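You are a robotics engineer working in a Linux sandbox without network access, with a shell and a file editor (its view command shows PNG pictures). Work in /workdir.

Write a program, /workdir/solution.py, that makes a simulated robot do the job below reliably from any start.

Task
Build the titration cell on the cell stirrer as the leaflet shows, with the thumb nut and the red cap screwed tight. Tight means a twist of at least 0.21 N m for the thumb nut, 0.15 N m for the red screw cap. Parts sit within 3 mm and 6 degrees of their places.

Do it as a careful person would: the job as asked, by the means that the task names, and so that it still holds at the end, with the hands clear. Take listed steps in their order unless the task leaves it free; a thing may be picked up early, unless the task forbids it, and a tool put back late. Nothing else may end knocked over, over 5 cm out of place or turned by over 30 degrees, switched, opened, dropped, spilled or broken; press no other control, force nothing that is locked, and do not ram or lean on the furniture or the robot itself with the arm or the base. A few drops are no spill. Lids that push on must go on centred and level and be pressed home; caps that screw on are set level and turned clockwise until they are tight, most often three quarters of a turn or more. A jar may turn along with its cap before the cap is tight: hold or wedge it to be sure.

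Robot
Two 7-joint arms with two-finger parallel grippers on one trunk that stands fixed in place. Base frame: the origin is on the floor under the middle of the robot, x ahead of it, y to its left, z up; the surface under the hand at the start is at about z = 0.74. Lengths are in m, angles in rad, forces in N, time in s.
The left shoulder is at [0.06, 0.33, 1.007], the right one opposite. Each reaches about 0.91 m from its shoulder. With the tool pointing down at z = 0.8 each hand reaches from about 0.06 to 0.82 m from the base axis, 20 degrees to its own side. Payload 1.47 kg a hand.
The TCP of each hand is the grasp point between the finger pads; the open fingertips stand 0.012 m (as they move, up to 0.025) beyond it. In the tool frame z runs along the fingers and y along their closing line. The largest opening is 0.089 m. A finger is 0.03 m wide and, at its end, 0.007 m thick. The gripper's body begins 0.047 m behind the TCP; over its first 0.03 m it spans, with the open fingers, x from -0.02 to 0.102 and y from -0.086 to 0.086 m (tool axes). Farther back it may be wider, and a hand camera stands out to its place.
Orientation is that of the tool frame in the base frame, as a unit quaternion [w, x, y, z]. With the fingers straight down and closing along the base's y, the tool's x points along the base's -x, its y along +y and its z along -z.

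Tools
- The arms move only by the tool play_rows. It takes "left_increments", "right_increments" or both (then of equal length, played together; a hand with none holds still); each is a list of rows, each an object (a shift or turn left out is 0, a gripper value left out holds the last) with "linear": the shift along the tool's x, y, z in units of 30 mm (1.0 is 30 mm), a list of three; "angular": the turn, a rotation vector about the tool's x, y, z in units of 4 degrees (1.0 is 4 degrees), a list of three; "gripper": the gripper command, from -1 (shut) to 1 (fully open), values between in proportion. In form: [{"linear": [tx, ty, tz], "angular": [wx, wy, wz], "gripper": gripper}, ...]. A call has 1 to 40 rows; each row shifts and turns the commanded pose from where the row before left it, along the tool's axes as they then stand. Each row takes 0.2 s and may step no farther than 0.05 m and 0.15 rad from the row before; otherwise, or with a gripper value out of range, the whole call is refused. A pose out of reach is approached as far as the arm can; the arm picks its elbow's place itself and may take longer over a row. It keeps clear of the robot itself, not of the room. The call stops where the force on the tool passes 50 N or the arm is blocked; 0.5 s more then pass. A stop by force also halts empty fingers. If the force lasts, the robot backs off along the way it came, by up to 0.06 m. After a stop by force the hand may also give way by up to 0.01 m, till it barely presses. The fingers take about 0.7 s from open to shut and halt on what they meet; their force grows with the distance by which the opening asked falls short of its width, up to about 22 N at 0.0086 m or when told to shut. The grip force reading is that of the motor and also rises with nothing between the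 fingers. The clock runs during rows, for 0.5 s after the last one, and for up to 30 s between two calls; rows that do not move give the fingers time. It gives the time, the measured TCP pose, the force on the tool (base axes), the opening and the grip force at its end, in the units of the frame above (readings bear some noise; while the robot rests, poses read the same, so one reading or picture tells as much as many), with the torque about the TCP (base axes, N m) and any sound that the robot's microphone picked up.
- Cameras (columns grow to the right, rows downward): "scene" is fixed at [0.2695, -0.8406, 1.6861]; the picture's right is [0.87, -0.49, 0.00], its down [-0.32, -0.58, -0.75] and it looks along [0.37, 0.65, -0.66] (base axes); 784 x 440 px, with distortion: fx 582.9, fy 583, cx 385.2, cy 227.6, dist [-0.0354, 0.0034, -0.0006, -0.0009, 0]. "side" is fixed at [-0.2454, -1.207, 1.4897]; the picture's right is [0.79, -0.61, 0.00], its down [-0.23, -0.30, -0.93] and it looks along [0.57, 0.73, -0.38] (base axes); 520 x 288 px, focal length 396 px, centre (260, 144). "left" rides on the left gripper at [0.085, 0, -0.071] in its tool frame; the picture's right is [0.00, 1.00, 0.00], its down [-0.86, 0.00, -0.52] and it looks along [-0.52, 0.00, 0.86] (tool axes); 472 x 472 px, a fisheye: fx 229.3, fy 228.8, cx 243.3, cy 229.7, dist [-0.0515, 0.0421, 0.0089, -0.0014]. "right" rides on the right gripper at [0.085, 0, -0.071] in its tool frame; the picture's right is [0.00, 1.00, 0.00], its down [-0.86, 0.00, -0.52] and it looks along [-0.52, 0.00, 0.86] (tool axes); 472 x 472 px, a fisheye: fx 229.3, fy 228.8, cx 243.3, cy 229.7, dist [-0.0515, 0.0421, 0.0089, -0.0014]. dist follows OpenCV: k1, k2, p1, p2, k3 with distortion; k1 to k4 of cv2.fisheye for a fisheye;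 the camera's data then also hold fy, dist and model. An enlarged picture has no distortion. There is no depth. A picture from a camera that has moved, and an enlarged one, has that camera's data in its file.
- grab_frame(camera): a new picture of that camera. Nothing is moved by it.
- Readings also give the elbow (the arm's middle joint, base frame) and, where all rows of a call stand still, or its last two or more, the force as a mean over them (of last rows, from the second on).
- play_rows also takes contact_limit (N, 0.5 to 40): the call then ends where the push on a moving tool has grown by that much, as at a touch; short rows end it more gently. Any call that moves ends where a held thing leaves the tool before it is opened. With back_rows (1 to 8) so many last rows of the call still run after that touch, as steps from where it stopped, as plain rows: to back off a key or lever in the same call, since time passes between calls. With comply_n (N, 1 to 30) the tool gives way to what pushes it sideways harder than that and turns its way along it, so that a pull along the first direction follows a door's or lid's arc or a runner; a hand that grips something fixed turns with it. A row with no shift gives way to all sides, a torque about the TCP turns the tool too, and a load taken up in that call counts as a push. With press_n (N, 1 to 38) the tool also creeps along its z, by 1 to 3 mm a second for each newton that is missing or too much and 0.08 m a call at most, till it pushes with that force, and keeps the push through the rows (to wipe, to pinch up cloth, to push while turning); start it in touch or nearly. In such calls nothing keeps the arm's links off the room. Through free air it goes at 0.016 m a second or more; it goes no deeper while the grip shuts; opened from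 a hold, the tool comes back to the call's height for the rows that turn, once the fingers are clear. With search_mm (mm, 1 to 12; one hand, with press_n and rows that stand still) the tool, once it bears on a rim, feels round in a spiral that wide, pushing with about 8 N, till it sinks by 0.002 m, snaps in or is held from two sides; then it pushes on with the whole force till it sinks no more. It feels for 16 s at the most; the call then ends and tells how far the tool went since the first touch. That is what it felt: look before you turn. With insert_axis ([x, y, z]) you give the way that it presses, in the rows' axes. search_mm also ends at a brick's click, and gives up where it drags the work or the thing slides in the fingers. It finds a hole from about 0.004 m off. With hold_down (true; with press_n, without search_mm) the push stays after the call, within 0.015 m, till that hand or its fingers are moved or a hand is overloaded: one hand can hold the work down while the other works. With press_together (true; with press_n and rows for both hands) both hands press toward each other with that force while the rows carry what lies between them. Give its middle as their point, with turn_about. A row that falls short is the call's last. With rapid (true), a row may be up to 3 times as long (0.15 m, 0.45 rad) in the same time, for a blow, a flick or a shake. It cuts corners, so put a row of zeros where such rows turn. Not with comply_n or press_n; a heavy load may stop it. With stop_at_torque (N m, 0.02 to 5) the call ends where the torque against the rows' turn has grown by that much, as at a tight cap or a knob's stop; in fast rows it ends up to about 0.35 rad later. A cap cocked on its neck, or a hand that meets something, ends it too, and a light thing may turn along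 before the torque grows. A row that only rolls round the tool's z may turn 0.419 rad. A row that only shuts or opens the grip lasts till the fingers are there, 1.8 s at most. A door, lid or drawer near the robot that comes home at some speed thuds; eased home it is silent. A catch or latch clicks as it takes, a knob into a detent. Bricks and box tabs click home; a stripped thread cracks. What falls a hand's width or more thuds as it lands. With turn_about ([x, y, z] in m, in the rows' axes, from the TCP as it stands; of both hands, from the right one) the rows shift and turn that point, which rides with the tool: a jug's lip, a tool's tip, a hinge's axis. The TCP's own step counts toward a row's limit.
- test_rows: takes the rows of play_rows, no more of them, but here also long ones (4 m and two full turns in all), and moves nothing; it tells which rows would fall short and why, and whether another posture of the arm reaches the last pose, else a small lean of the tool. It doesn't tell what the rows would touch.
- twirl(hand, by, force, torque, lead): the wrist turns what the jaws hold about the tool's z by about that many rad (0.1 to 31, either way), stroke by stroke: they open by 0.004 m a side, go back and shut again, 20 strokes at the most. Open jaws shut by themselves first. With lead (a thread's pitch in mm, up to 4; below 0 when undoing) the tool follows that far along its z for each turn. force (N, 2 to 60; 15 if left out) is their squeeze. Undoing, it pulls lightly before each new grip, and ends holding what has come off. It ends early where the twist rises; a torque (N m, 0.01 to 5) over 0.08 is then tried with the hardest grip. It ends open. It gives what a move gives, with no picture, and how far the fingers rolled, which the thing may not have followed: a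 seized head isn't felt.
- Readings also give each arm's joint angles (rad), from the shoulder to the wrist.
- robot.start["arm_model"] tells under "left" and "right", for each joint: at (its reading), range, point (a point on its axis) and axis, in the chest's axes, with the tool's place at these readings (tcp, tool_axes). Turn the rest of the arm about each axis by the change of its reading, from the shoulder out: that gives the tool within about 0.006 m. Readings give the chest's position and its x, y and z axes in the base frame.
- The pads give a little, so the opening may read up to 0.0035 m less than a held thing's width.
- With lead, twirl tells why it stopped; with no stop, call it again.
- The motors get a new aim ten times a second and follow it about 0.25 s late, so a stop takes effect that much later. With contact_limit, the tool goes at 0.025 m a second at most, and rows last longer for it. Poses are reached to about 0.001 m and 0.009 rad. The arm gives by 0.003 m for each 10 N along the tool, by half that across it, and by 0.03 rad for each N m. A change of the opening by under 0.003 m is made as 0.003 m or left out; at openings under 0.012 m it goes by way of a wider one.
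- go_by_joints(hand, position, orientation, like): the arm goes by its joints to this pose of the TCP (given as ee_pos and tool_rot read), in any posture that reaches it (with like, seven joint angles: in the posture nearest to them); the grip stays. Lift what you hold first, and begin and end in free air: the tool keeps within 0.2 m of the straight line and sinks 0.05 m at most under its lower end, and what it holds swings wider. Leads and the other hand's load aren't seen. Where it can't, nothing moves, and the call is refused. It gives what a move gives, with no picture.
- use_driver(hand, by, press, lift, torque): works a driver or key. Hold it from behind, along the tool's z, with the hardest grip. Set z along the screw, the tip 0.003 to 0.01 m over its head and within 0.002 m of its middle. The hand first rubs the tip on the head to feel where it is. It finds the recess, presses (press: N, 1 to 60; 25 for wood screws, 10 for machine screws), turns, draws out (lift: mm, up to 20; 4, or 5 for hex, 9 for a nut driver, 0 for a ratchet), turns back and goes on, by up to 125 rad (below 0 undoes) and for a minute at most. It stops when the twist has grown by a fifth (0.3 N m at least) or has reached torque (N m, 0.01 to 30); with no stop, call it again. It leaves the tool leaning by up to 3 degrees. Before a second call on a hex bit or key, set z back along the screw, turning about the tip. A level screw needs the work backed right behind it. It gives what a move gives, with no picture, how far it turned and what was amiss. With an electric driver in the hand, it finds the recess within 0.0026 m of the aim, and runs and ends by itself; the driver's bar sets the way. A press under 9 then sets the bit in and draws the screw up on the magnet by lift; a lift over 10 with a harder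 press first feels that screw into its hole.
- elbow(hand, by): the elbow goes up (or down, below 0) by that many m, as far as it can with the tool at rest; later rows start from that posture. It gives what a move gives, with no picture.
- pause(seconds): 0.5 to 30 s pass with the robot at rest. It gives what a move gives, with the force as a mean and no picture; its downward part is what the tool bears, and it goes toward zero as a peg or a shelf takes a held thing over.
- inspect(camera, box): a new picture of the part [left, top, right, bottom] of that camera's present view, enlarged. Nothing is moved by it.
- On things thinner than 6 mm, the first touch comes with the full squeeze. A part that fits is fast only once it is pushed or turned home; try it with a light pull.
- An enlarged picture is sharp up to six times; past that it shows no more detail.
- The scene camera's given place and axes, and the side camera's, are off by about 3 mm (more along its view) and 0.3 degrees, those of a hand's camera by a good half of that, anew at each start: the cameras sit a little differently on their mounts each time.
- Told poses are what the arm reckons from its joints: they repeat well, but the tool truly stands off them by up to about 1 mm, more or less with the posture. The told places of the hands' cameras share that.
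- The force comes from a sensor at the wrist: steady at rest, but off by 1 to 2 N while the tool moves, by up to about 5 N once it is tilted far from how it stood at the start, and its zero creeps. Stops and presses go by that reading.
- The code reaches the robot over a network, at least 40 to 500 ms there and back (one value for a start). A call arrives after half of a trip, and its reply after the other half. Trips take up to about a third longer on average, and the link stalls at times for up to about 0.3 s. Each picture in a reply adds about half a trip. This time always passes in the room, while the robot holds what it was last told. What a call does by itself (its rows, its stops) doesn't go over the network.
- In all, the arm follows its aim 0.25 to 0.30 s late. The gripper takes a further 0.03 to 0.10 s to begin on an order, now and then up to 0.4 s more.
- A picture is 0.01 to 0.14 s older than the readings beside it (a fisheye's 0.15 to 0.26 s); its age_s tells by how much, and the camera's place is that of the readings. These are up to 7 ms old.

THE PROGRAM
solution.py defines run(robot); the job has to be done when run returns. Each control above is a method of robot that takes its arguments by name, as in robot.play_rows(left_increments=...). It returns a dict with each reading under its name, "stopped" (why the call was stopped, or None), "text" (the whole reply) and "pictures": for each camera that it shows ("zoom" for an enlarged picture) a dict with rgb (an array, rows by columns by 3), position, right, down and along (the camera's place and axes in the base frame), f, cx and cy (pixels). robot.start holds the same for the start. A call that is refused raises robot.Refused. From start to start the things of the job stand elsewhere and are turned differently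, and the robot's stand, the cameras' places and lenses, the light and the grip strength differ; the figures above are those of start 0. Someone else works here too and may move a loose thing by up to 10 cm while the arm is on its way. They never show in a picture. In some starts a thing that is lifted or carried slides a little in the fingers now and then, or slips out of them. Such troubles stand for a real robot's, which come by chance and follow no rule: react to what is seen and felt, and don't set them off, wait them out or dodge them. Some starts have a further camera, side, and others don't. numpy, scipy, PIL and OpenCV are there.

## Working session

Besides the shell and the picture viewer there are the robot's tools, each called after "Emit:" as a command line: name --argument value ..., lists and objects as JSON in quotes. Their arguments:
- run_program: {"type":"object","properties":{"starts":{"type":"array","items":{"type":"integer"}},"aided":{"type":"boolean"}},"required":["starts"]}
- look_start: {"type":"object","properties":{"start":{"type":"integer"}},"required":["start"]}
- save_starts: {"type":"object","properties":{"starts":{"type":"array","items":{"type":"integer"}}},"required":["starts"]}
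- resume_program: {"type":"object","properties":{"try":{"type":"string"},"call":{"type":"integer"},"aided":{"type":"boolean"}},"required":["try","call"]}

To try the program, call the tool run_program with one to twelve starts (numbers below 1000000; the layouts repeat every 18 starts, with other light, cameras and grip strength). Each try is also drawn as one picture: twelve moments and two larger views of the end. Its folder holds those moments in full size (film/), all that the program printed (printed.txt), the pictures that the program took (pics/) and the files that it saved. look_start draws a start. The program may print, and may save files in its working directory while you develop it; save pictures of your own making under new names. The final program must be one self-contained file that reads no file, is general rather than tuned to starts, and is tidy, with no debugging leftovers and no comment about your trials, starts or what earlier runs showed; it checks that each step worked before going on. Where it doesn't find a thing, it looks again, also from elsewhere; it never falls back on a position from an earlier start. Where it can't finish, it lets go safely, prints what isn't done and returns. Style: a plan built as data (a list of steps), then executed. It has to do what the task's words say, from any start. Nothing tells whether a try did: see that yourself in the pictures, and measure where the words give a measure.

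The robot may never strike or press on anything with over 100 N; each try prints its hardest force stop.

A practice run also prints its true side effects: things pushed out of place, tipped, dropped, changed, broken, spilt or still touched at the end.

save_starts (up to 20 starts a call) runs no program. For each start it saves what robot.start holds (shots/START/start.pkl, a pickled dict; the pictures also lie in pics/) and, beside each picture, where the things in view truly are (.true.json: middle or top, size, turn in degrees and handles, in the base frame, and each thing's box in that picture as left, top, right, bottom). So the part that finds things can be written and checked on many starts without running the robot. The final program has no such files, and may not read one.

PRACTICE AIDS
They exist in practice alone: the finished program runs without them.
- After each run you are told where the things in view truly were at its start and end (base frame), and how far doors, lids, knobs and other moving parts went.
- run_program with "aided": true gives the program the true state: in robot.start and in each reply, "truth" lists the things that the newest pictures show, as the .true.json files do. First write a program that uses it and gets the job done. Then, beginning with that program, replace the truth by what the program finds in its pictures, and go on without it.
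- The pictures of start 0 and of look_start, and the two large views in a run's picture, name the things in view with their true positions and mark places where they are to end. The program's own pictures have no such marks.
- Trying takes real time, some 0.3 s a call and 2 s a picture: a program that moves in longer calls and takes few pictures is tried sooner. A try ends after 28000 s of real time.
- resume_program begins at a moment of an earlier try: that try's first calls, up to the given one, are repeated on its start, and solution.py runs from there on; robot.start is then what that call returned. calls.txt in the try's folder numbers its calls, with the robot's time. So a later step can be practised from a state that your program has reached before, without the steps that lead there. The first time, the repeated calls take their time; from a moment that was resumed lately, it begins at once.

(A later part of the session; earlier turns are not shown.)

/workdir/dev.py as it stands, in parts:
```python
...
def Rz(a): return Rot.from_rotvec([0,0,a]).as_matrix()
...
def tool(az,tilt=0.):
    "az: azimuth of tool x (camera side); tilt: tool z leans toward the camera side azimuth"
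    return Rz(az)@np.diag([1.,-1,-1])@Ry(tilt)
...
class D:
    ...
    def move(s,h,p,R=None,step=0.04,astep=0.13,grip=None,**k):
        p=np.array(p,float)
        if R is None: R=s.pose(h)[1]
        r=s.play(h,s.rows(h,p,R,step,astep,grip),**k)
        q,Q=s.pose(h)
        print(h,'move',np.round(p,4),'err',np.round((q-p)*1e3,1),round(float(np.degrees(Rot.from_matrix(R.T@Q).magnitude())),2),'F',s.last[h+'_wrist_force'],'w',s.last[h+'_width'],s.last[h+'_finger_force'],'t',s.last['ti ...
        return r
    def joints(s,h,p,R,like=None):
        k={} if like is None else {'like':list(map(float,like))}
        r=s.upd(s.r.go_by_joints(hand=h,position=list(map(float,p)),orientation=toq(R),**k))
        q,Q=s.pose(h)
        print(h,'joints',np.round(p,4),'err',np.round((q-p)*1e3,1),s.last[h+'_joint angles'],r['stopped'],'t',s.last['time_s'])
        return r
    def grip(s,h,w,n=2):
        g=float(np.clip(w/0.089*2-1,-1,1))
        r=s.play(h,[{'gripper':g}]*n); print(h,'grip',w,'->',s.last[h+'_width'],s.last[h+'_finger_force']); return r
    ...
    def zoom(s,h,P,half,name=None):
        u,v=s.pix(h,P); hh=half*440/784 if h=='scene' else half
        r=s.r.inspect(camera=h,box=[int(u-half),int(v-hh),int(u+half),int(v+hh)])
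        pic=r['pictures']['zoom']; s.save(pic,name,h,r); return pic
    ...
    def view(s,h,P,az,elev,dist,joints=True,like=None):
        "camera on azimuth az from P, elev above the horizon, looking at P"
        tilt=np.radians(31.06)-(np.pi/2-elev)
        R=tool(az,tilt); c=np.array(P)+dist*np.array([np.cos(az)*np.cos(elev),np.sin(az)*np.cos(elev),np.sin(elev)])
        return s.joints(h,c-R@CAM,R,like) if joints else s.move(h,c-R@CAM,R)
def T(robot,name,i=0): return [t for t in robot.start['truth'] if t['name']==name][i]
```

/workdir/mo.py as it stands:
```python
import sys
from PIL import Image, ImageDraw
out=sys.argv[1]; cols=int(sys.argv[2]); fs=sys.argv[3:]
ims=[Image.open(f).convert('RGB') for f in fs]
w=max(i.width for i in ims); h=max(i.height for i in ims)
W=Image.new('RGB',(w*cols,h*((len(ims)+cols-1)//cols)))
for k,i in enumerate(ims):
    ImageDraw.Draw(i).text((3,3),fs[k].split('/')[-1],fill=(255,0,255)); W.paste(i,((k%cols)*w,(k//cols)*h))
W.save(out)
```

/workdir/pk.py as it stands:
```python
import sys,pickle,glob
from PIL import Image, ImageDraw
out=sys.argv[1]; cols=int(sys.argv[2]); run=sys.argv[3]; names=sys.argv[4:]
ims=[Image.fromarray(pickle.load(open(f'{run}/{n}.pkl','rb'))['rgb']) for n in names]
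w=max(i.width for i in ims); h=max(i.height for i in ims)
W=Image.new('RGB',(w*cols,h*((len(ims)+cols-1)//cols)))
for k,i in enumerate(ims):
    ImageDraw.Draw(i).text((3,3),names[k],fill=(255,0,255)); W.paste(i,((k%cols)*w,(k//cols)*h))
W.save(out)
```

View /workdir/v/a.png

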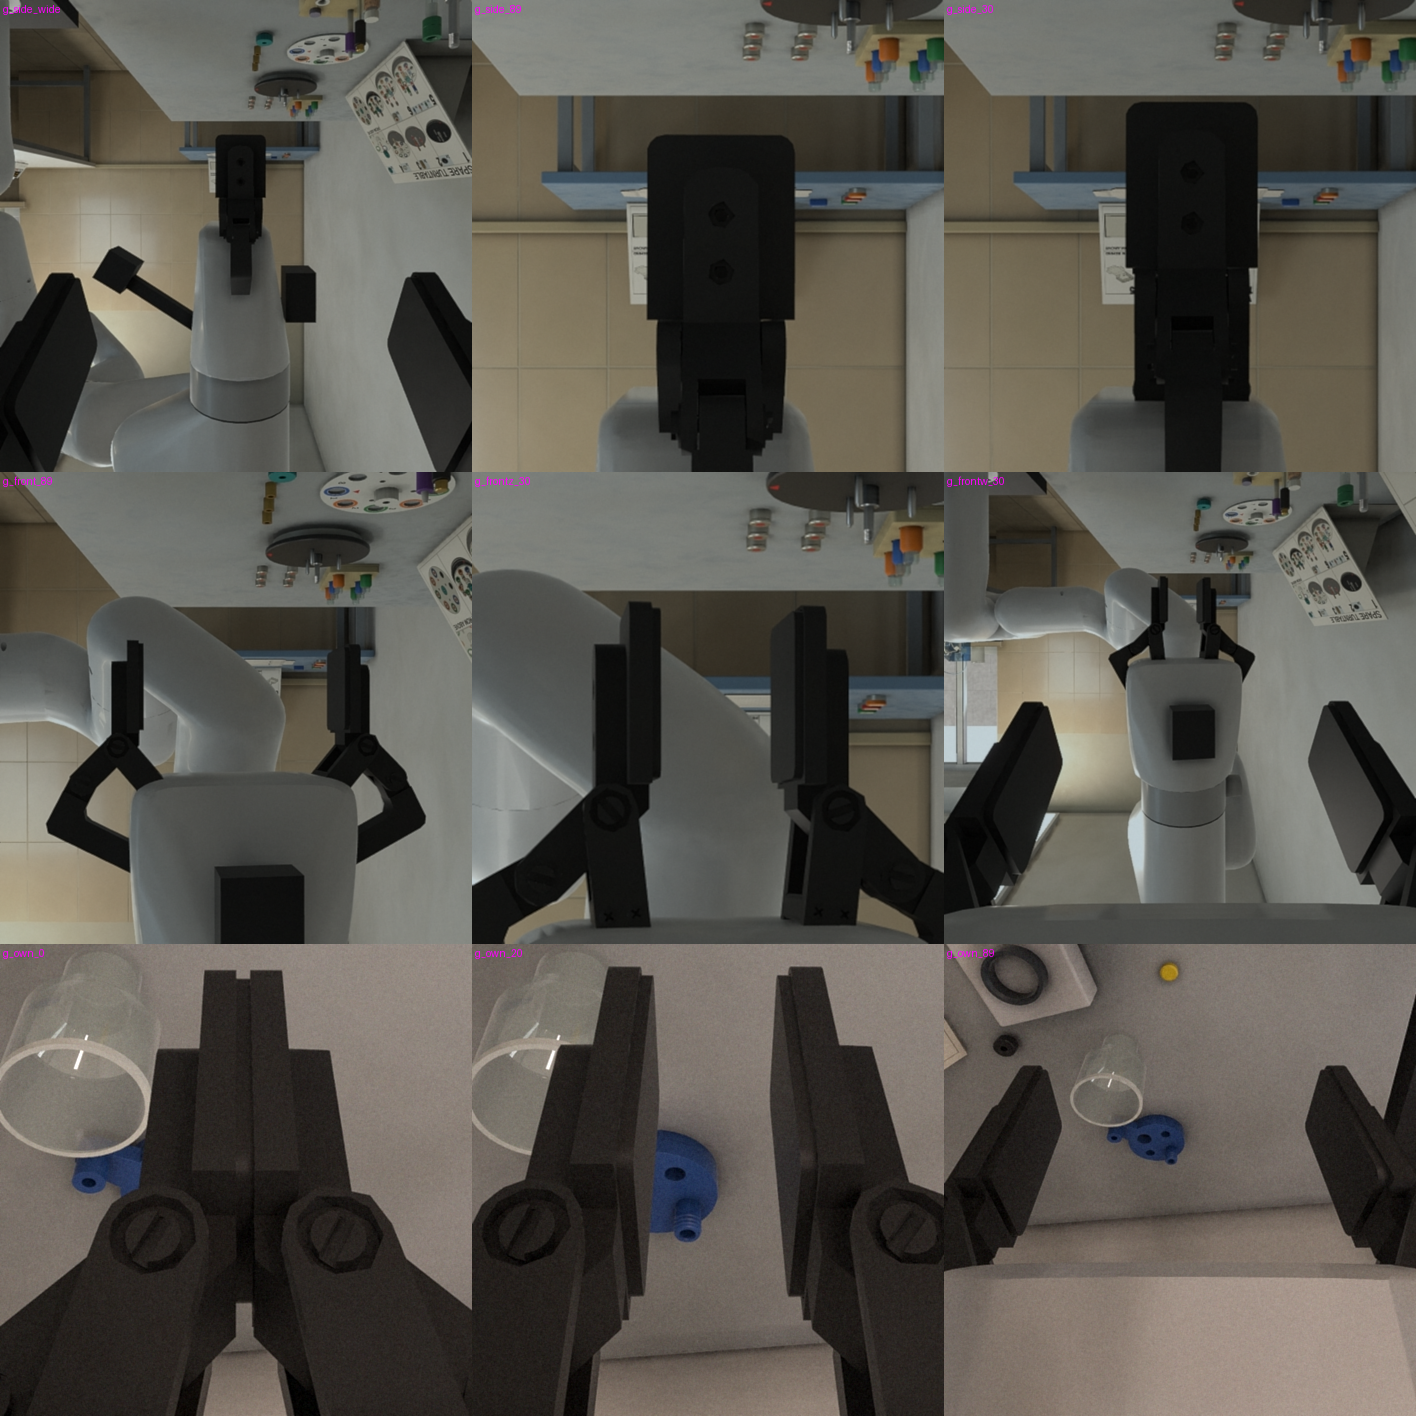

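```bash
cd /workdir; cat > ortho.py <<'EOF'
import numpy as np, pickle, cv2
def proj(pic,P):
    A=np.array([pic['right'],pic['down'],pic['along']]); v=(P-np.array(pic['position']))@A.T
    x=v[...,0]/v[...,2]; y=v[...,1]/v[...,2]
    if pic.get('model')=='fisheye':
        r=np.hypot(v[...,0],v[...,1])+1e-12; t=np.arctan2(r,v[...,2]); k=pic['dist']
        td=t*(1+k[0]*t**2+k[1]*t**4+k[2]*t**6+k[3]*t**8); x=td*v[...,0]/r; y=td*v[...,1]/r
    elif pic.get('model')=='radial':
        k=pic['dist']; r2=x*x+y*y; s=1+k[0]*r2+k[1]*r2*r2
        x,y=x*s+2*k[2]*x*y+k[3]*(r2+2*x*x), y*s+k[2]*(r2+2*y*y)+2*k[3]*x*y
    return np.stack([pic['cx']+pic['f']*x,pic['cy']+pic.get('fy',pic['f'])*y],-1)
def ortho(pic,O,ex,ey,xr,yr,ppm,grid=5,gain=1.,gamma=1.):
    xs=np.arange(xr[0],xr[1],1/ppm); ys=np.arange(yr[1],yr[0],-1/ppm)
    P=O+xs[None,:,None]*1e-3*ex+ys[:,None,None]*1e-3*ey
    uv=proj(pic,P).astype(np.float32)
    im=cv2.remap(pic['rgb'],uv[...,0],uv[...,1],cv2.INTER_CUBIC)
    im=np.clip(255*(im/255.*gain)**gamma,0,255).astype(np.uint8)
    if grid:
        ov=im.copy()
        for x in range(int(np.ceil(xr[0]/grid))*grid,int(xr[1])+1,grid):
            u=int(round((x-xr[0])*ppm)); cv2.line(ov,(u,0),(u,im.shape[0]),(0,255,255),1)
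        for y in range(int(np.ceil(yr[0]/grid))*grid,int(yr[1])+1,grid):
            v=int(round((yr[1]-y)*ppm)); cv2.line(ov,(0,v),(im.shape[1],v),(0,255,255),1)
        im=cv2.addWeighted(im,0.8,ov,0.2,0)
        for x in range(int(np.ceil(xr[0]/grid/2))*grid*2,int(xr[1])+1,grid*2):
            cv2.putText(im,str(x),(int((x-xr[0])*ppm)-6,10),0,0.35,(255,255,0),1)
        for y in range(int(np.ceil(yr[0]/grid/2))*grid*2,int(yr[1])+1,grid*2):
            cv2.putText(im,str(y),(0,int((yr[1]-y)*ppm)+4),0,0.35,(255,255,0),1)
    return im
def L(run,n): return pickle.load(open(f'{run}/{n}.pkl','rb'))
def hcat(ims):
    h=max(i.shape[0] for i in ims); return np.hstack([np.pad(i,((0,h-i.shape[0]),(0,4),(0,0))) for i in ims])
def vcat(ims):
    w=max(i.shape[1] for i in ims); return np.vstack([np.pad(i,((0,4),(0,w-i.shape[1]),(0,0))) for i in ims])
def sv(im,n='a'): cv2.imwrite(f'/workdir/v/{n}.png',im[...,::-1])
EOF
cat > t.py <<'EOF'
from ortho import *
run='runs/004_start11'; O=np.array([0.4508,-0.0503,1.020]); ez=np.array([0,0,1.]); ex=np.array([1.,0,0])
a=np.radians(270-7.87); ey=np.array([np.sin(a),-np.cos(a),0])*-1; ax=np.array([np.cos(a),np.sin(a),0])
r1=[ortho(L(run,'g_side_wide'),O,ex,ez,(-115,100),(-30,170),2.6,10,1.5,.7),ortho(L(run,'g_side_89'),O+[0,0.048,0],ex,ez,(-30,30),(-30,55),6,5,1.5,.6),ortho(L(run,'g_side_30'),O+[0,0.018,0],ex,ez,(-30,30),(-30,55),6,5,1.5,.6)]
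r2=[ortho(L(run,'g_front_89'),O-ax*0.013,ey,ez,(-100,100),(-30,100),3.5,10,1.5,.6),ortho(L(run,'g_frontz_30'),O-ax*0.013,ey,ez,(-50,50),(-30,50),6,5,1.5,.6)]
r3=[ortho(L(run,f'g_front_{w}'),O-ax*0.013,ey,ez,(-85,5),(-30,60),3.2,10,1.5,.6) for w in (75,60,45,20,0)]
sv(vcat([hcat(r1),hcat(r2),hcat(r3)]))
EOF
python3 t.py
```

```text
(no output)
```

View /workdir/v/a.png

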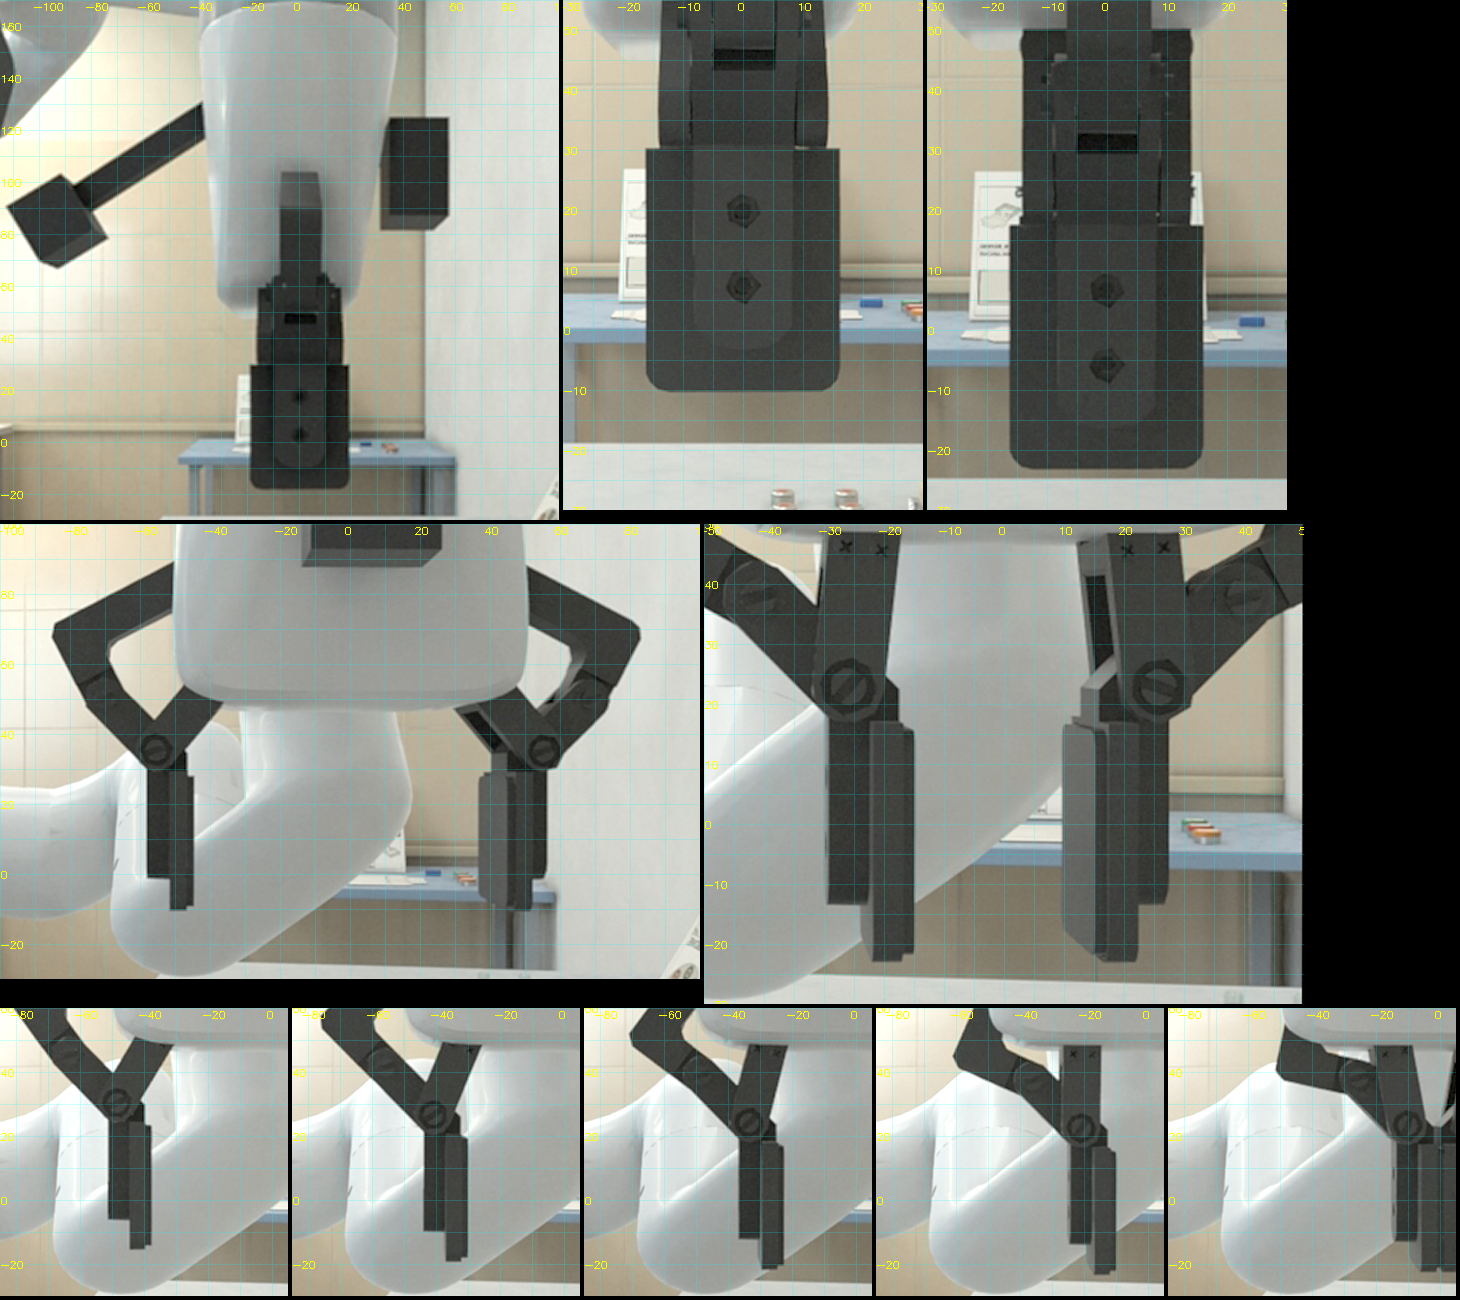

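```bash
cd /workdir
cat >> dev.py <<'EOF'
def tip(w): return 0.025-0.055*(1-np.sqrt(1-((w/2-0.0095)/0.055)**2))
def pick(d,h,xy,ztip,dia,az,up=0.12,margin=0.012,tilt=0):
    R=tool(az,tilt); z=ztip+tip(dia); p=np.array([xy[0],xy[1],z])
    d.move(h,[xy[0],xy[1],1.0],R,grip=float(min(1,(dia+margin)/0.089*2-1)))
    d.move(h,p+[0,0,0.025],R); d.move(h,p,R,step=0.006)
    d.grip(h,0,1); d.move(h,p+[0,0,0.03],R,step=0.008); d.move(h,[xy[0],xy[1],1.0],R)
    return p,R
def put(d,h,p,R,dia,margin=0.012):
    d.move(h,[p[0],p[1],1.0],R); d.move(h,p+[0,0,0.03],R); d.move(h,p+[0,0,0.0005],R,step=0.005,contact_limit=6)
    d.grip(h,min(0.089,dia+margin),2); d.move(h,[p[0],p[1],1.0],R)
EOF
cat > e3.py <<'EOF'
def run(robot):
    d=D(robot); rad=np.radians
    P=np.array([0.45,-0.08,1.03])
    d.move('left',[0.42,0.3,1.08])
    d.view('left',P+[0,0,-0.04],rad(90),0,0.24)
    for name,i,ztip,dia in [('wide joint sleeve',0,0.776,0.027),('narrow joint sleeve',0,0.776,0.019),('rubber septum',0,0.776,0.017),('orange drying tube',0,0.808,0.022),('black indicator electrode',0,0.822,0.015),('gas inlet tube',0,0.818,0.015),('generator electrode',0,0.812,0.024),('red screw cap',0,0.748,0.027)]:
        t=T(robot,name,i); print(name)
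        p,R=pick(d,'right',t['centre'][:2],ztip,dia,rad(170))
        d.move('right',P,tool(rad(90)))
        top=P[2]-tip(dia)+t['foot_top_z'][1]-ztip; H=t['size'][2]; n=name.split()[0]
        d.zoom('left',[P[0],P[1],top-H/2],max(40,H/2/0.24*229+8),n+'_side')
        if H>0.08:
            d.zoom('left',[P[0],P[1],top-0.03],40,n+'_side1'); d.zoom('left',[P[0],P[1],top-H+0.03],40,n+'_side2')
        d.zoom('right',[P[0],P[1],top-H/2],40 if H<0.05 else 70,n+'_own')
        if H<0.03 or n=='orange':
            d.move('right',P,tool(rad(90),rad(45)))
            d.zoom('left',P+tool(rad(90),rad(45))[:,2]*(P[2]-top+H/2),40,n+'_under')
        put(d,'right',p,R,dia)
EOF
cat dev.py e3.py > solution.py
```

```text
(no output)
```

Emit:
run_program --starts '[11]' --aided true

```text
start 11: the program ran to its end; ended at 222 s after 130 calls; force stops 0; side effects: none; picture: runs/005_start11/film.png
truly, at the start (base frame, m): cell stirrer middle [0.625, -0.033, 0.831], turned -173.0 degrees; glass cell body middle [0.555, 0.12, 0.79], turned 107.0 degrees; stirring disc middle [0.475, 0.022, 0.745], turned -27.0 degrees; cell lid middle [0.552, 0.289, 0.76], turned -127.0 degrees; rubber septum middle [0.562, -0.326, 0.774], turned -93.0 degrees; wide joint sleeve middle [0.568, -0.206, 0.772], turned -93.0 degrees; narrow joint sleeve middle [0.566, -0.246, 0.772], turned -93.0 degrees; narrow joint sleeve middle [0.564, -0.286, 0.772], turned -93.0 degrees; generator electrode middle [0.715, -0.291, 0.785], turned -1.0 degrees; orange drying tube middle [0.618, -0.249, 0.793], turned -93.0 degrees; black indicator electrode middle [0.616, -0.288, 0.796], turned -93.0 degrees; gas inlet tube middle [0.614, -0.328, 0.794], turned -93.0 degrees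; thumb nut middle [0.698, 0.094, 0.748], turned -9.0 degrees; red screw cap middle [0.428, -0.275, 0.751], turned -110.0 degrees; electrode holder middle [0.591, -0.267, 0.757], turned -93.0 degrees; turntable knob middle [0.5, -0.495, 0.748], turned 90.0 degrees
truly, at the end (base frame, m): cell stirrer middle [0.625, -0.033, 0.831], turned -173.0 degrees; glass cell body middle [0.555, 0.12, 0.79], turned 107.0 degrees; stirring disc middle [0.475, 0.022, 0.745], turned -27.0 degrees; cell lid middle [0.552, 0.289, 0.76], turned -127.0 degrees; rubber septum middle [0.563, -0.327, 0.774], turned -90.0 degrees; wide joint sleeve middle [0.568, -0.207, 0.772], turned -93.0 degrees; narrow joint sleeve middle [0.565, -0.246, 0.772], turned -92.0 degrees; narrow joint sleeve middle [0.564, -0.286, 0.772], turned -93.0 degrees; generator electrode middle [0.715, -0.291, 0.785], turned -1.0 degrees; orange drying tube middle [0.618, -0.248, 0.793], turned -92.0 degrees; black indicator electrode middle [0.616, -0.289, 0.796], turned -90.0 degrees; gas inlet tube middle [0.614, -0.328, 0.794], turned -91.0 degrees; thumb nut middle [0.698, 0.094, 0.748], turned -9.0 degrees; red screw cap middle [0.428, -0.275, 0.751], turned -110.0 degrees; electrode holder middle [0.591, -0.267, 0.757], turned -93.0 degrees; turntable knob middle [0.5, -0.495, 0.748], turned 90.0 degrees
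 0.8435] err [ 0.5 -0.5  0.6] 0.29 F [0.0, -0.1, 0.0] w 0.0148 27.9 t 164.3
right grip 0.027 -> 0.0264 0.0
right move [ 0.614 -0.328  1.   ] err [ 0.7 -0.2  0.1] 0.42 F [-0.3, -0.7, -0.6] w 0.0264 0.1 t 167.4
generator electrode
right move [ 0.715 -0.291  1.   ] err [-0.2  0.7  0.3] 0.27 F [-0.1, 0.2, -0.2] w 0.0355 0.0 t 169.1
right move [ 0.715  -0.291   0.8619] err [-0.7  0.1 -0. ] 0.33 F [-0.1, 0.1, 0.0] w 0.0355 0.1 t 170.8
right move [ 0.715  -0.291   0.8369] err [ 0.1 -0.1 -0.3] 0.46 F [0.1, 0.0, -0.1] w 0.0355 0.1 t 172.6
right grip 0 -> 0.0236 28.3
right move [ 0.715  -0.291   0.8669] err [-0.2 -0.3 -0.1] 0.26 F [0.0, 0.0, -0.9] w 0.0236 28.0 t 175.6
right move [ 0.715 -0.291  1.   ] err [ 0.1 -0.1 -0.7] 0.49 F [0.2, -0.2, -0.4] w 0.0236 28.0 t 177.2
right move [ 0.45 -0.08  1.03] err [-1.5 -0.8 -1.1] 0.3 F [-0.1, -0.1, -0.4] w 0.0236 27.8 t 180.3
right move [ 0.715 -0.291  1.   ] err [1.5 0.1 1.4] 0.13 F [-0.1, 0.0, -0.6] w 0.0236 28.1 t 185.4
right move [ 0.715  -0.291   0.8669] err [ 0.  0. -0.] 0.12 F [0.3, -0.1, -0.7] w 0.0236 27.3 t 187.1
right move [ 0.715  -0.291   0.8374] err [-0.8  0.1 -0.3] 0.13 F [0.0, -0.2, -0.5] w 0.0236 27.8 t 189.2
right grip 0.036000000000000004 -> 0.0355 0.0
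right move [ 0.715 -0.291  1.   ] err [0.7 0.6 0.5] 0.17 F [0.2, -0.6, 0.1] w 0.0355 0.1 t 192.5
red screw cap
right move [ 0.428 -0.275  1.   ] err [-1.   1.3 -0.9] 0.33 F [0.5, -0.2, 0.1] w 0.0384 0.1 t 195.1
right move [ 0.428  -0.275   0.7979] err [-0.1 -0.2  0.2] 0.19 F [0.0, -0.7, 0.0] w 0.0384 0.0 t 197.2
right move [ 0.428  -0.275   0.7729] err [0.2 0.3 0.5] 0.1 F [0.0, 0.0, 0.0] w 0.0384 0.1 t 199.1
right grip 0 -> 0.0264 28.2
right move [ 0.428  -0.275   0.8029] err [ 0.5 -0.4 -0.6] 0.1 F [0.0, 0.2, 0.1] w 0.0264 28.0 t 201.9
right move [ 0.428 -0.275  1.   ] err [-0.8  0.6  0.6] 0.38 F [0.3, -0.2, 0.3] w 0.0264 28.2 t 203.9
right move [ 0.45 -0.08  1.03] err [ 1.2 -0.3  0.3] 0.54 F [0.4, 0.0, -0.7] w 0.0264 28.4 t 206.9
right move [ 0.45 -0.08  1.03] err [-0.6 -0.1 -0.2] 0.22 F [0.3, 0.0, -0.4] w 0.0264 27.9 t 210.0
right move [ 0.428 -0.275  1.   ] err [ 1.3 -0.4  0.5] 0.48 F [0.2, 0.1, -0.2] w 0.0264 27.6 t 213.9
right move [ 0.428  -0.275   0.8029] err [-1.4  0.5 -0.2] 0.46 F [0.1, -0.2, -0.5] w 0.0264 27.9 t 215.8
right move [ 0.428  -0.275   0.7734] err [0.2 0.2 0.2] 0.38 F [-0.2, -0.5, 1.3] w 0.0264 28.1 t 217.9
right grip 0.039 -> 0.0384 0.0
right move [ 0.428 -0.275  1.   ] err [ 0.7 -0.4 -0.6] 0.23 F [0.5, -0.2, -0.3] w 0.0388 0.1 t 221.4
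```

```bash
cd /workdir; grep -E "^[a-z]+ [a-z ]+$|grip 0 " runs/005_start11/printed.txt; cat > t.py <<'EOF'
from ortho import *
run='runs/005_start11'; O=np.array([0.45,-0.08,1.005]); ez=np.array([0,0,1.]); ex=np.array([1.,0,0])
r1=[ortho(L(run,n+'_side'),O,ex,ez,(-18,18),(-20,18),10,5,1.3,.7) for n in('wide','narrow','rubber','red')]
sv(hcat(r1),'a')
EOF
python3 t.py; python3 pk.py v/b.png 3 runs/005_start11 wide_under narrow_under rubber_under red_under orange_under wide_own red_own black_own generator_own
```

```text
wide joint sleeve
right grip 0 -> 0.0269 28.0
narrow joint sleeve
right grip 0 -> 0.0189 27.7
rubber septum
right grip 0 -> 0.0163 28.0
orange drying tube
right grip 0 -> 0.0216 27.5
black indicator electrode
right grip 0 -> 0.0148 27.5
gas inlet tube
right grip 0 -> 0.0148 27.6
generator electrode
right grip 0 -> 0.0236 28.3
red screw cap
right grip 0 -> 0.0264 28.2
```

View /workdir/v/a.png

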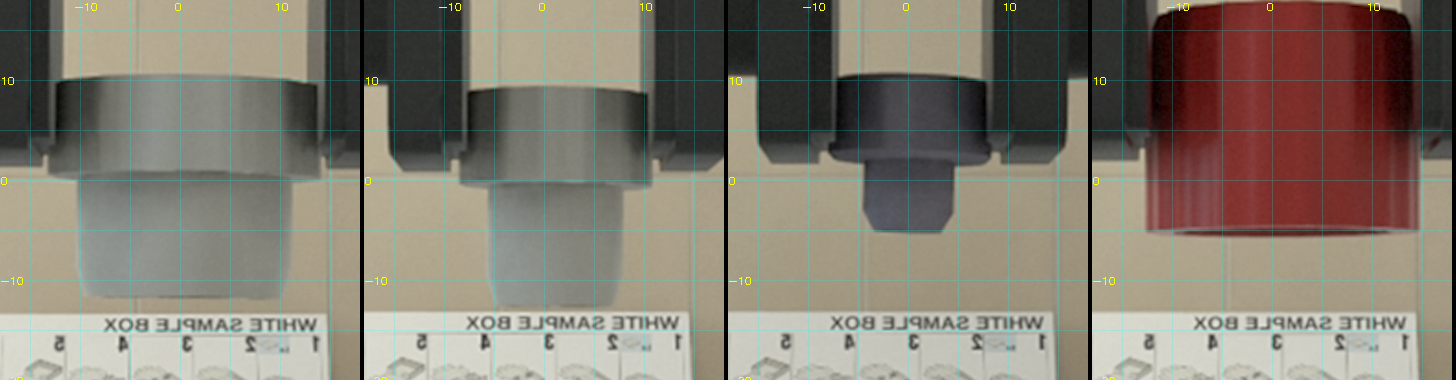

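View /workdir/v/b.png

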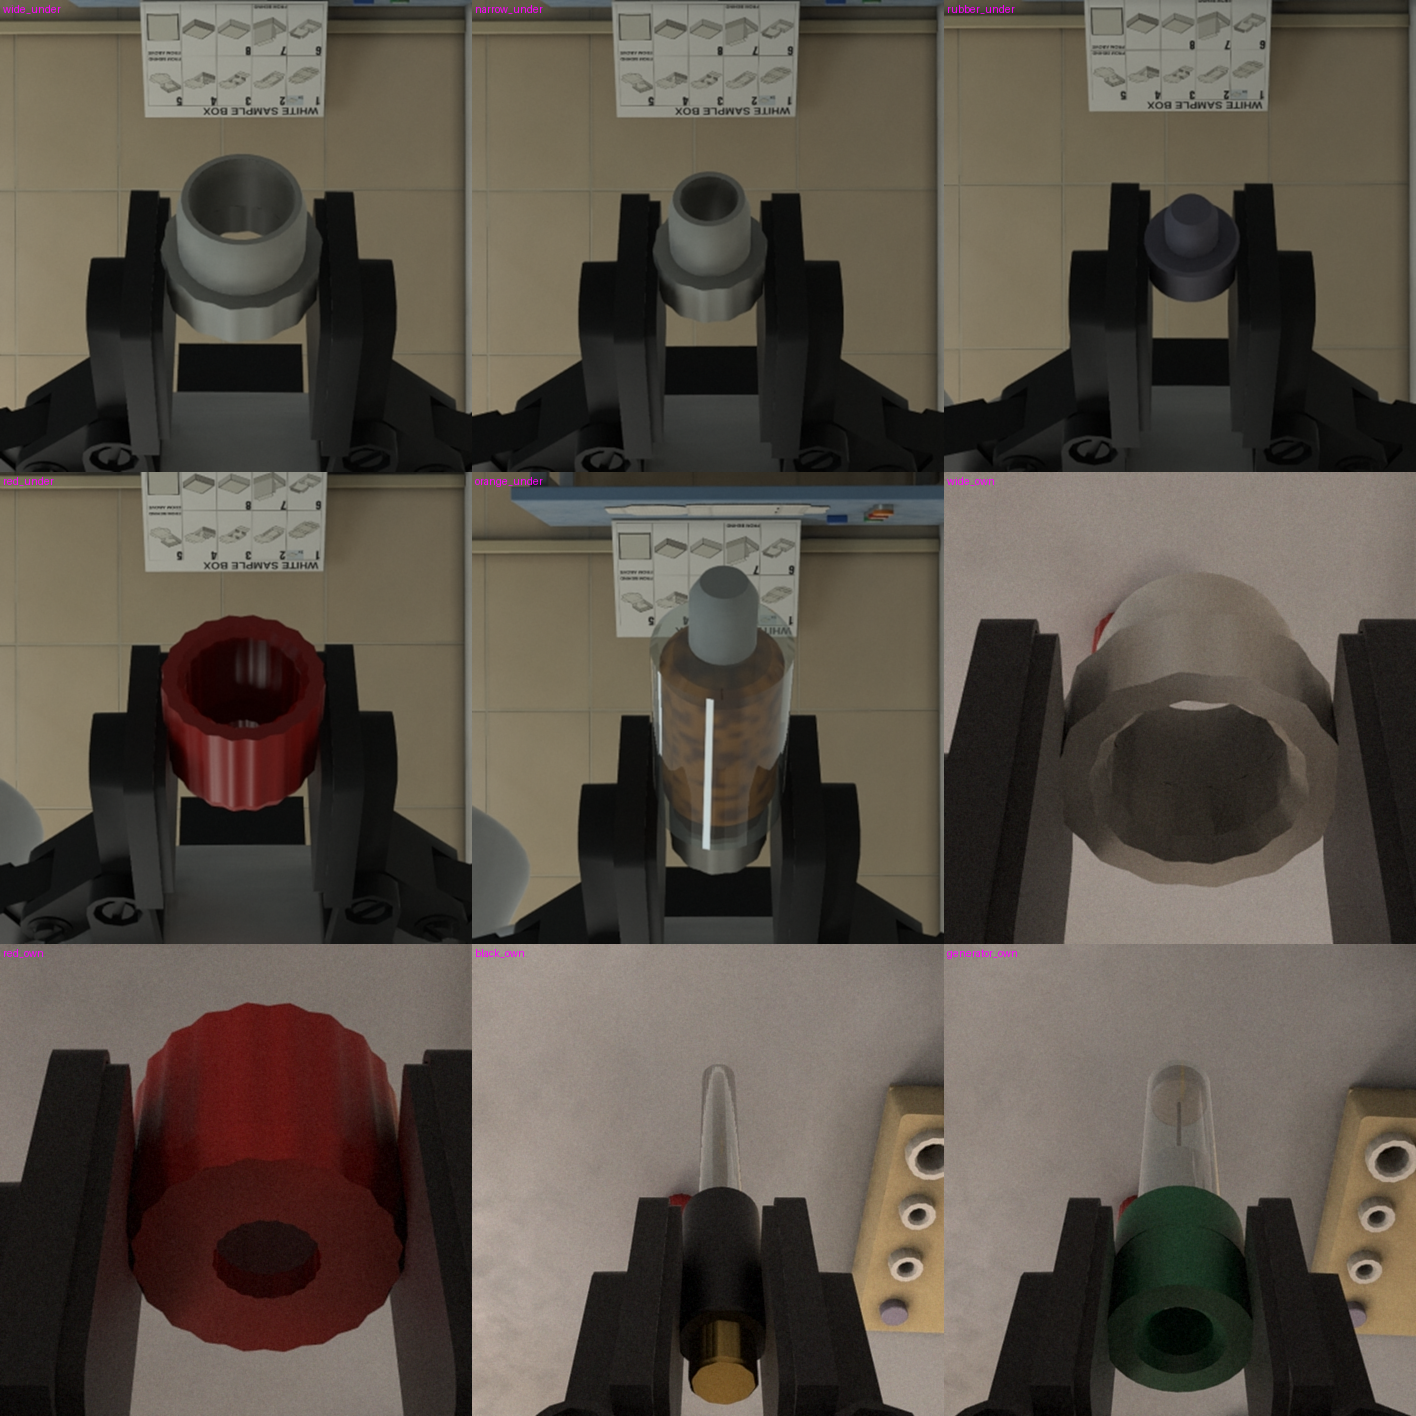

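```bash
cd /workdir; cat > t.py <<'EOF'
from ortho import *
run='runs/005_start11'; O=np.array([0.45,-0.08,1.005]); ez=np.array([0,0,1.]); ex=np.array([1.,0,0])
r1=[ortho(L(run,n+'_side'),O,ex,ez,(-18,18),(-85,35),9,5,1.3,.7) for n in('orange','black','gas','generator')]
sv(hcat(r1),'a')
EOF
python3 t.py
cat > e4.py <<'EOF'
def run(robot):
    d=D(robot); rad=np.radians
    d.move('right',[0.40,-0.38,1.08])
    S=np.array(T(robot,'cell stirrer')['centre']); yaw=rad(T(robot,'cell stirrer')['yaw'])
    ring=S+Rz(yaw)@[0,-0.015,0]; ring[2]=0.79; post=S+Rz(yaw)@[0,0.05,0]; post[2]=0.91
    d.move('left',[0.45,0.1,1.08])
    for i,(P,az,el,ds,half) in enumerate([(ring,200,90,0.3,85),(ring,180,25,0.25,85),(post,180,5,0.2,40),(post-[0,0,0.06],180,0,0.25,85)]):
        try:
            d.view('left',P,rad(az),rad(el),ds); d.zoom('left',P,half,f'st{i}')
        except robot.Refused as e: print('refused',e)
    P=np.array([0.45,0.08,1.05])
    d.move('left',[0.45,0.2,1.08]); d.joints('left',[0.45,0.2,1.08],tool(rad(270)))
    d.view('right',P+[0,0,-0.04],rad(270),0,0.24)
    for name,ztip,dia,off in [('glass cell body',0.815,0.076,0),('cell lid',0.765,0.02,1),('thumb nut',0.746,0.028,0),('stirring disc',0.743,0.02,0)]:
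        t=T(robot,name); print(name); xy=np.array(t['centre'][:2]); n=name.split()[-1]; az=rad(270)
        if off:
            d.view('left',t['centre'],rad(270),rad(90),0.22,joints=False); d.zoom('left',t['centre'],75,'lid_top')
            d.view('left',t['centre'],rad(270),rad(55),0.22,joints=False); d.zoom('left',t['centre'],75,'lid_obl')
            az=rad(t['yaw']+90+360); xy=xy-0.018*np.array([np.cos(az),np.sin(az)]); ztip=0.746; dia=0.082
        p,R=pick(d,'left',xy,ztip,dia,az)
        d.move('left',P,tool(rad(270)))
        top=P[2]-tip(dia)+t['foot_top_z'][1]-ztip; H=t['size'][2]
        d.zoom('right',[P[0],P[1],top-H/2],max(40,max(t['size'])/2/0.24*229+8),n+'_side')
        d.zoom('left',[P[0],P[1],top-H/2],40 if H<0.03 else 110,n+'_own')
        d.move('left',P,tool(rad(270),rad(50)))
        d.zoom('right',P+tool(rad(270),rad(50))[:,2]*(P[2]-top+H/2),40 if H<0.03 else 80,n+'_under')
        if off:
            d.move('left',P,tool(rad(360)))
            d.zoom('right',[P[0]+0.02,P[1],top-H/2],70,n+'_side2')
        put(d,'left',p,R,dia)
EOF
cat dev.py e4.py > solution.py
```

```text
(no output)
```

View /workdir/v/a.png

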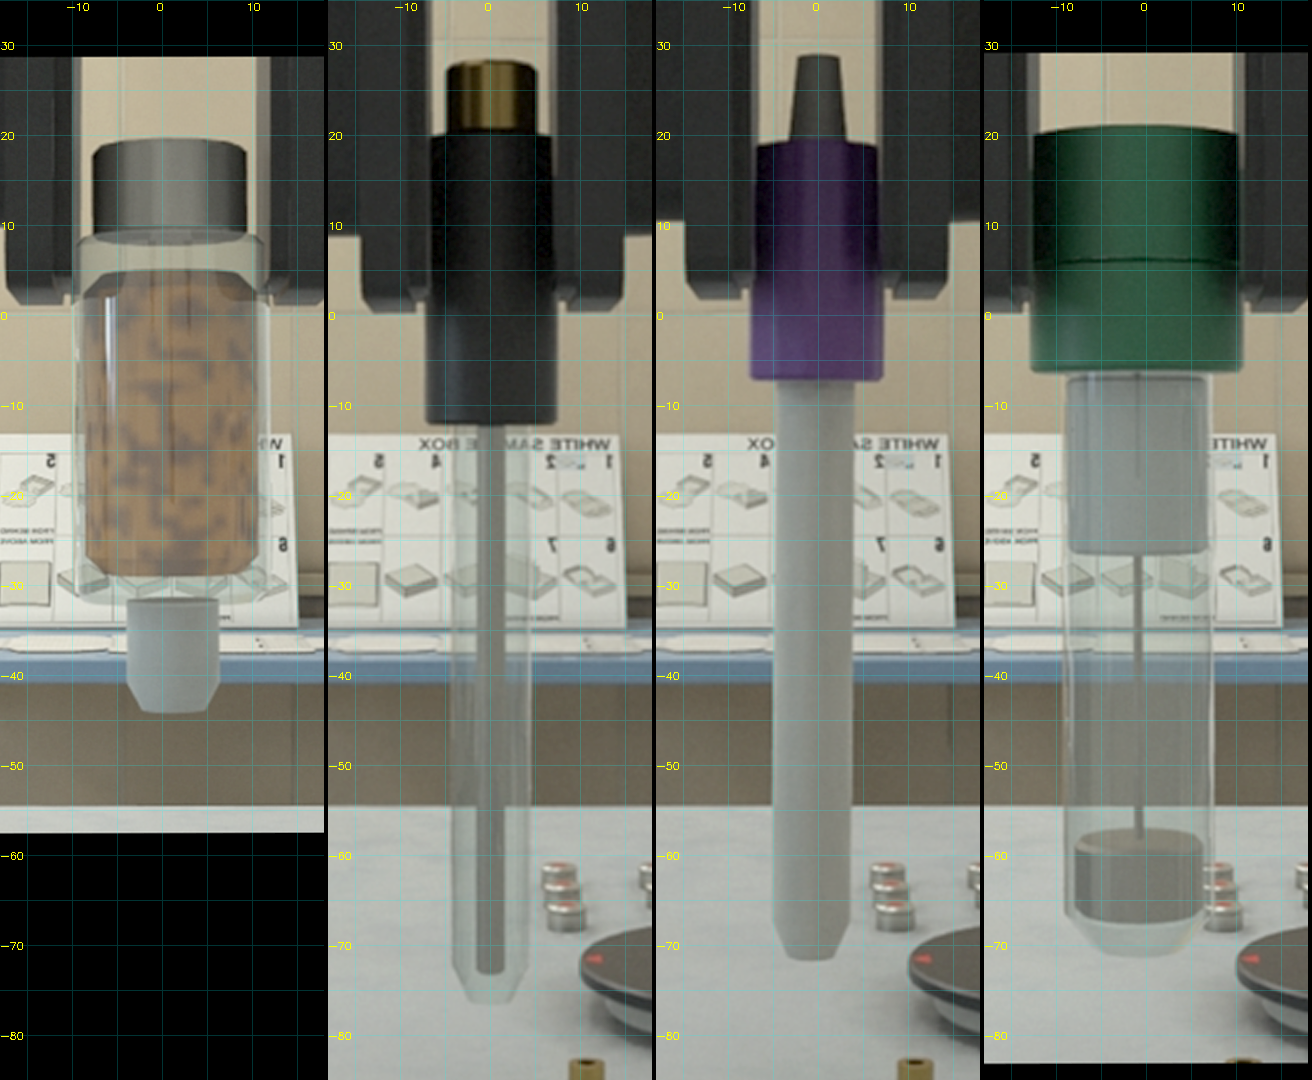

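Emit:
run_program --starts '[11]' --aided true

```text
start 11: the program ran to its end; ended at 143 s after 82 calls; force stops 0; side effects: none; picture: runs/006_start11/film.png
truly, at the start (base frame, m): cell stirrer middle [0.625, -0.033, 0.831], turned -173.0 degrees; glass cell body middle [0.555, 0.12, 0.79], turned 107.0 degrees; stirring disc middle [0.475, 0.022, 0.745], turned -27.0 degrees; cell lid middle [0.552, 0.289, 0.76], turned -127.0 degrees; rubber septum middle [0.562, -0.326, 0.774], turned -93.0 degrees; wide joint sleeve middle [0.568, -0.206, 0.772], turned -93.0 degrees; narrow joint sleeve middle [0.566, -0.246, 0.772], turned -93.0 degrees; narrow joint sleeve middle [0.564, -0.286, 0.772], turned -93.0 degrees; generator electrode middle [0.715, -0.291, 0.785], turned -1.0 degrees; orange drying tube middle [0.618, -0.249, 0.793], turned -93.0 degrees; black indicator electrode middle [0.616, -0.288, 0.796], turned -93.0 degrees; gas inlet tube middle [0.614, -0.328, 0.794], turned -93.0 degrees; thumb nut middle [0.698, 0.094, 0.748], turned -9.0 degrees; red screw cap middle [0.428, -0.275, 0.751], turned -110.0 degrees; electrode holder middle [0.591, -0.267, 0.757], turned -93.0 degrees; turntable knob middle [0.5, -0.495, 0.748], turned 90.0 degrees
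truly, at the end (base frame, m): cell stirrer middle [0.625, -0.033, 0.831], turned -173.0 degrees; glass cell body middle [0.556, 0.12, 0.79], turned 107.0 degrees; stirring disc middle [0.474, 0.022, 0.745], turned -27.0 degrees; cell lid middle [0.551, 0.29, 0.76], turned -128.0 degrees; rubber septum middle [0.562, -0.326, 0.774], turned -93.0 degrees; wide joint sleeve middle [0.568, -0.206, 0.772], turned -93.0 degrees; narrow joint sleeve middle [0.566, -0.246, 0.772], turned -93.0 degrees; narrow joint sleeve middle [0.564, -0.286, 0.772], turned -93.0 degrees; generator electrode middle [0.715, -0.291, 0.785], turned -1.0 degrees; orange drying tube middle [0.618, -0.249, 0.793], turned -93.0 degrees; black indicator electrode middle [0.616, -0.288, 0.796], turned -93.0 degrees; gas inlet tube middle [0.614, -0.328, 0.794], turned -93.0 degrees; thumb nut middle [0.697, 0.094, 0.748], turned -10.0 degrees; red screw cap middle [0.428, -0.275, 0.751], turned -110.0 degrees; electrode holder middle [0.591, -0.267, 0.757], turned -93.0 degrees; cell leaflet middle [0.861, -0.104, 0.873], turned -88.0 degrees
864 28.0 t 79.3
left move [0.5376 0.2998 0.7616] err [-0.1  1.1  0.2] 0.23 F [0.0, -0.1, 0.1] w 0.0864 28.0 t 82.2
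left grip 0.089 -> 0.0887 0.2
left move [0.5376 0.2998 1.    ] err [-0.2  0.7 -0.5] 0.32 F [-0.1, -0.1, 0.0] w 0.0887 0.1 t 85.5
thumb nut
left move [0.698 0.094 1.   ] err [-0.1  1.3 -1.8] 0.23 F [0.1, 0.1, 0.0] w 0.0399 0.1 t 88.7
left move [0.698  0.094  0.7958] err [ 0.6 -0.9  2. ] 0.32 F [0.1, -0.1, 0.2] w 0.0399 0.1 t 90.8
left move [0.698  0.094  0.7708] err [-0.6 -0.1 -0.2] 0.26 F [-0.1, 0.0, 0.2] w 0.0399 0.1 t 92.6
left grip 0 -> 0.0275 27.7
left move [0.698  0.094  0.8008] err [-0.7  0.2 -0.6] 0.11 F [-0.3, 0.0, -0.4] w 0.0275 28.1 t 95.6
left move [0.698 0.094 1.   ] err [-0.7  1.4 -0.4] 0.2 F [-0.1, 0.1, -0.2] w 0.0275 27.8 t 97.8
left move [0.45 0.08 1.05] err [ 1.5 -2.   1.3] 0.23 F [0.2, -0.2, 0.1] w 0.0275 28.2 t 100.4
left move [0.45 0.08 1.05] err [0.  0.1 0.9] 0.27 F [0.0, -0.3, -0.2] w 0.0275 27.6 t 103.5
left move [0.698 0.094 1.   ] err [-1.3  0.4 -2.2] 0.16 F [0.2, 0.1, -0.2] w 0.0275 27.6 t 106.5
left move [0.698  0.094  0.8008] err [ 2.5 -0.6  2.3] 0.11 F [-0.1, -0.1, -0.2] w 0.0275 27.7 t 109.2
left move [0.698  0.094  0.7713] err [-1.4  0.4 -0.8] 0.11 F [0.1, 0.1, 0.0] w 0.0275 27.7 t 112.2
left grip 0.04 -> 0.0396 0.0
left move [0.698 0.094 1.   ] err [-1.2 -0.7 -0.8] 0.16 F [-0.1, -0.3, -0.1] w 0.0396 0.1 t 115.9
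stirring disc
left move [0.475 0.022 1.   ] err [0.6 0.2 0.6] 0.27 F [-0.4, 0.6, 0.4] w 0.0316 0.1 t 118.3
left move [0.475 0.022 0.793] err [-0.5  0.8 -0.5] 0.48 F [0.1, -0.2, -0.2] w 0.0316 0.0 t 120.5
left move [0.475 0.022 0.768] err [0.5 0.1 0.8] 0.23 F [0.0, 0.0, 0.1] w 0.0316 0.1 t 122.4
left grip 0 -> 0.0201 28.4
left move [0.475 0.022 0.798] err [ 0.   0.2 -0.3] 0.42 F [0.0, 0.0, -0.1] w 0.0201 27.8 t 125.2
left move [0.475 0.022 1.   ] err [-0.7  0.6 -0.2] 0.41 F [0.5, 1.2, -1.8] w 0.0201 28.2 t 127.5
left move [0.45 0.08 1.05] err [ 0.2 -0.5 -0.6] 0.32 F [-0.1, 0.0, 0.1] w 0.0201 28.3 t 128.9
left move [0.45 0.08 1.05] err [ 0.3 -1.3  0.4] 0.53 F [-0.3, 0.0, 0.3] w 0.0201 28.0 t 132.2
left move [0.475 0.022 1.   ] err [-0.2  0.5  0.1] 0.3 F [-0.2, 0.4, 0.4] w 0.0201 27.7 t 135.1
left move [0.475 0.022 0.798] err [ 0.4  0.7 -0.6] 0.3 F [0.0, 0.2, 0.1] w 0.0201 28.2 t 137.2
left move [0.475  0.022  0.7685] err [-0.9  0.6  0.4] 0.27 F [0.1, 0.0, 0.2] w 0.0201 27.8 t 139.2
left grip 0.032 -> 0.0316 0.1
left move [0.475 0.022 1.   ] err [-0.1 -0.5 -1. ] 0.26 F [-0.4, 1.6, -1.6] w 0.0316 0.0 t 142.7
```

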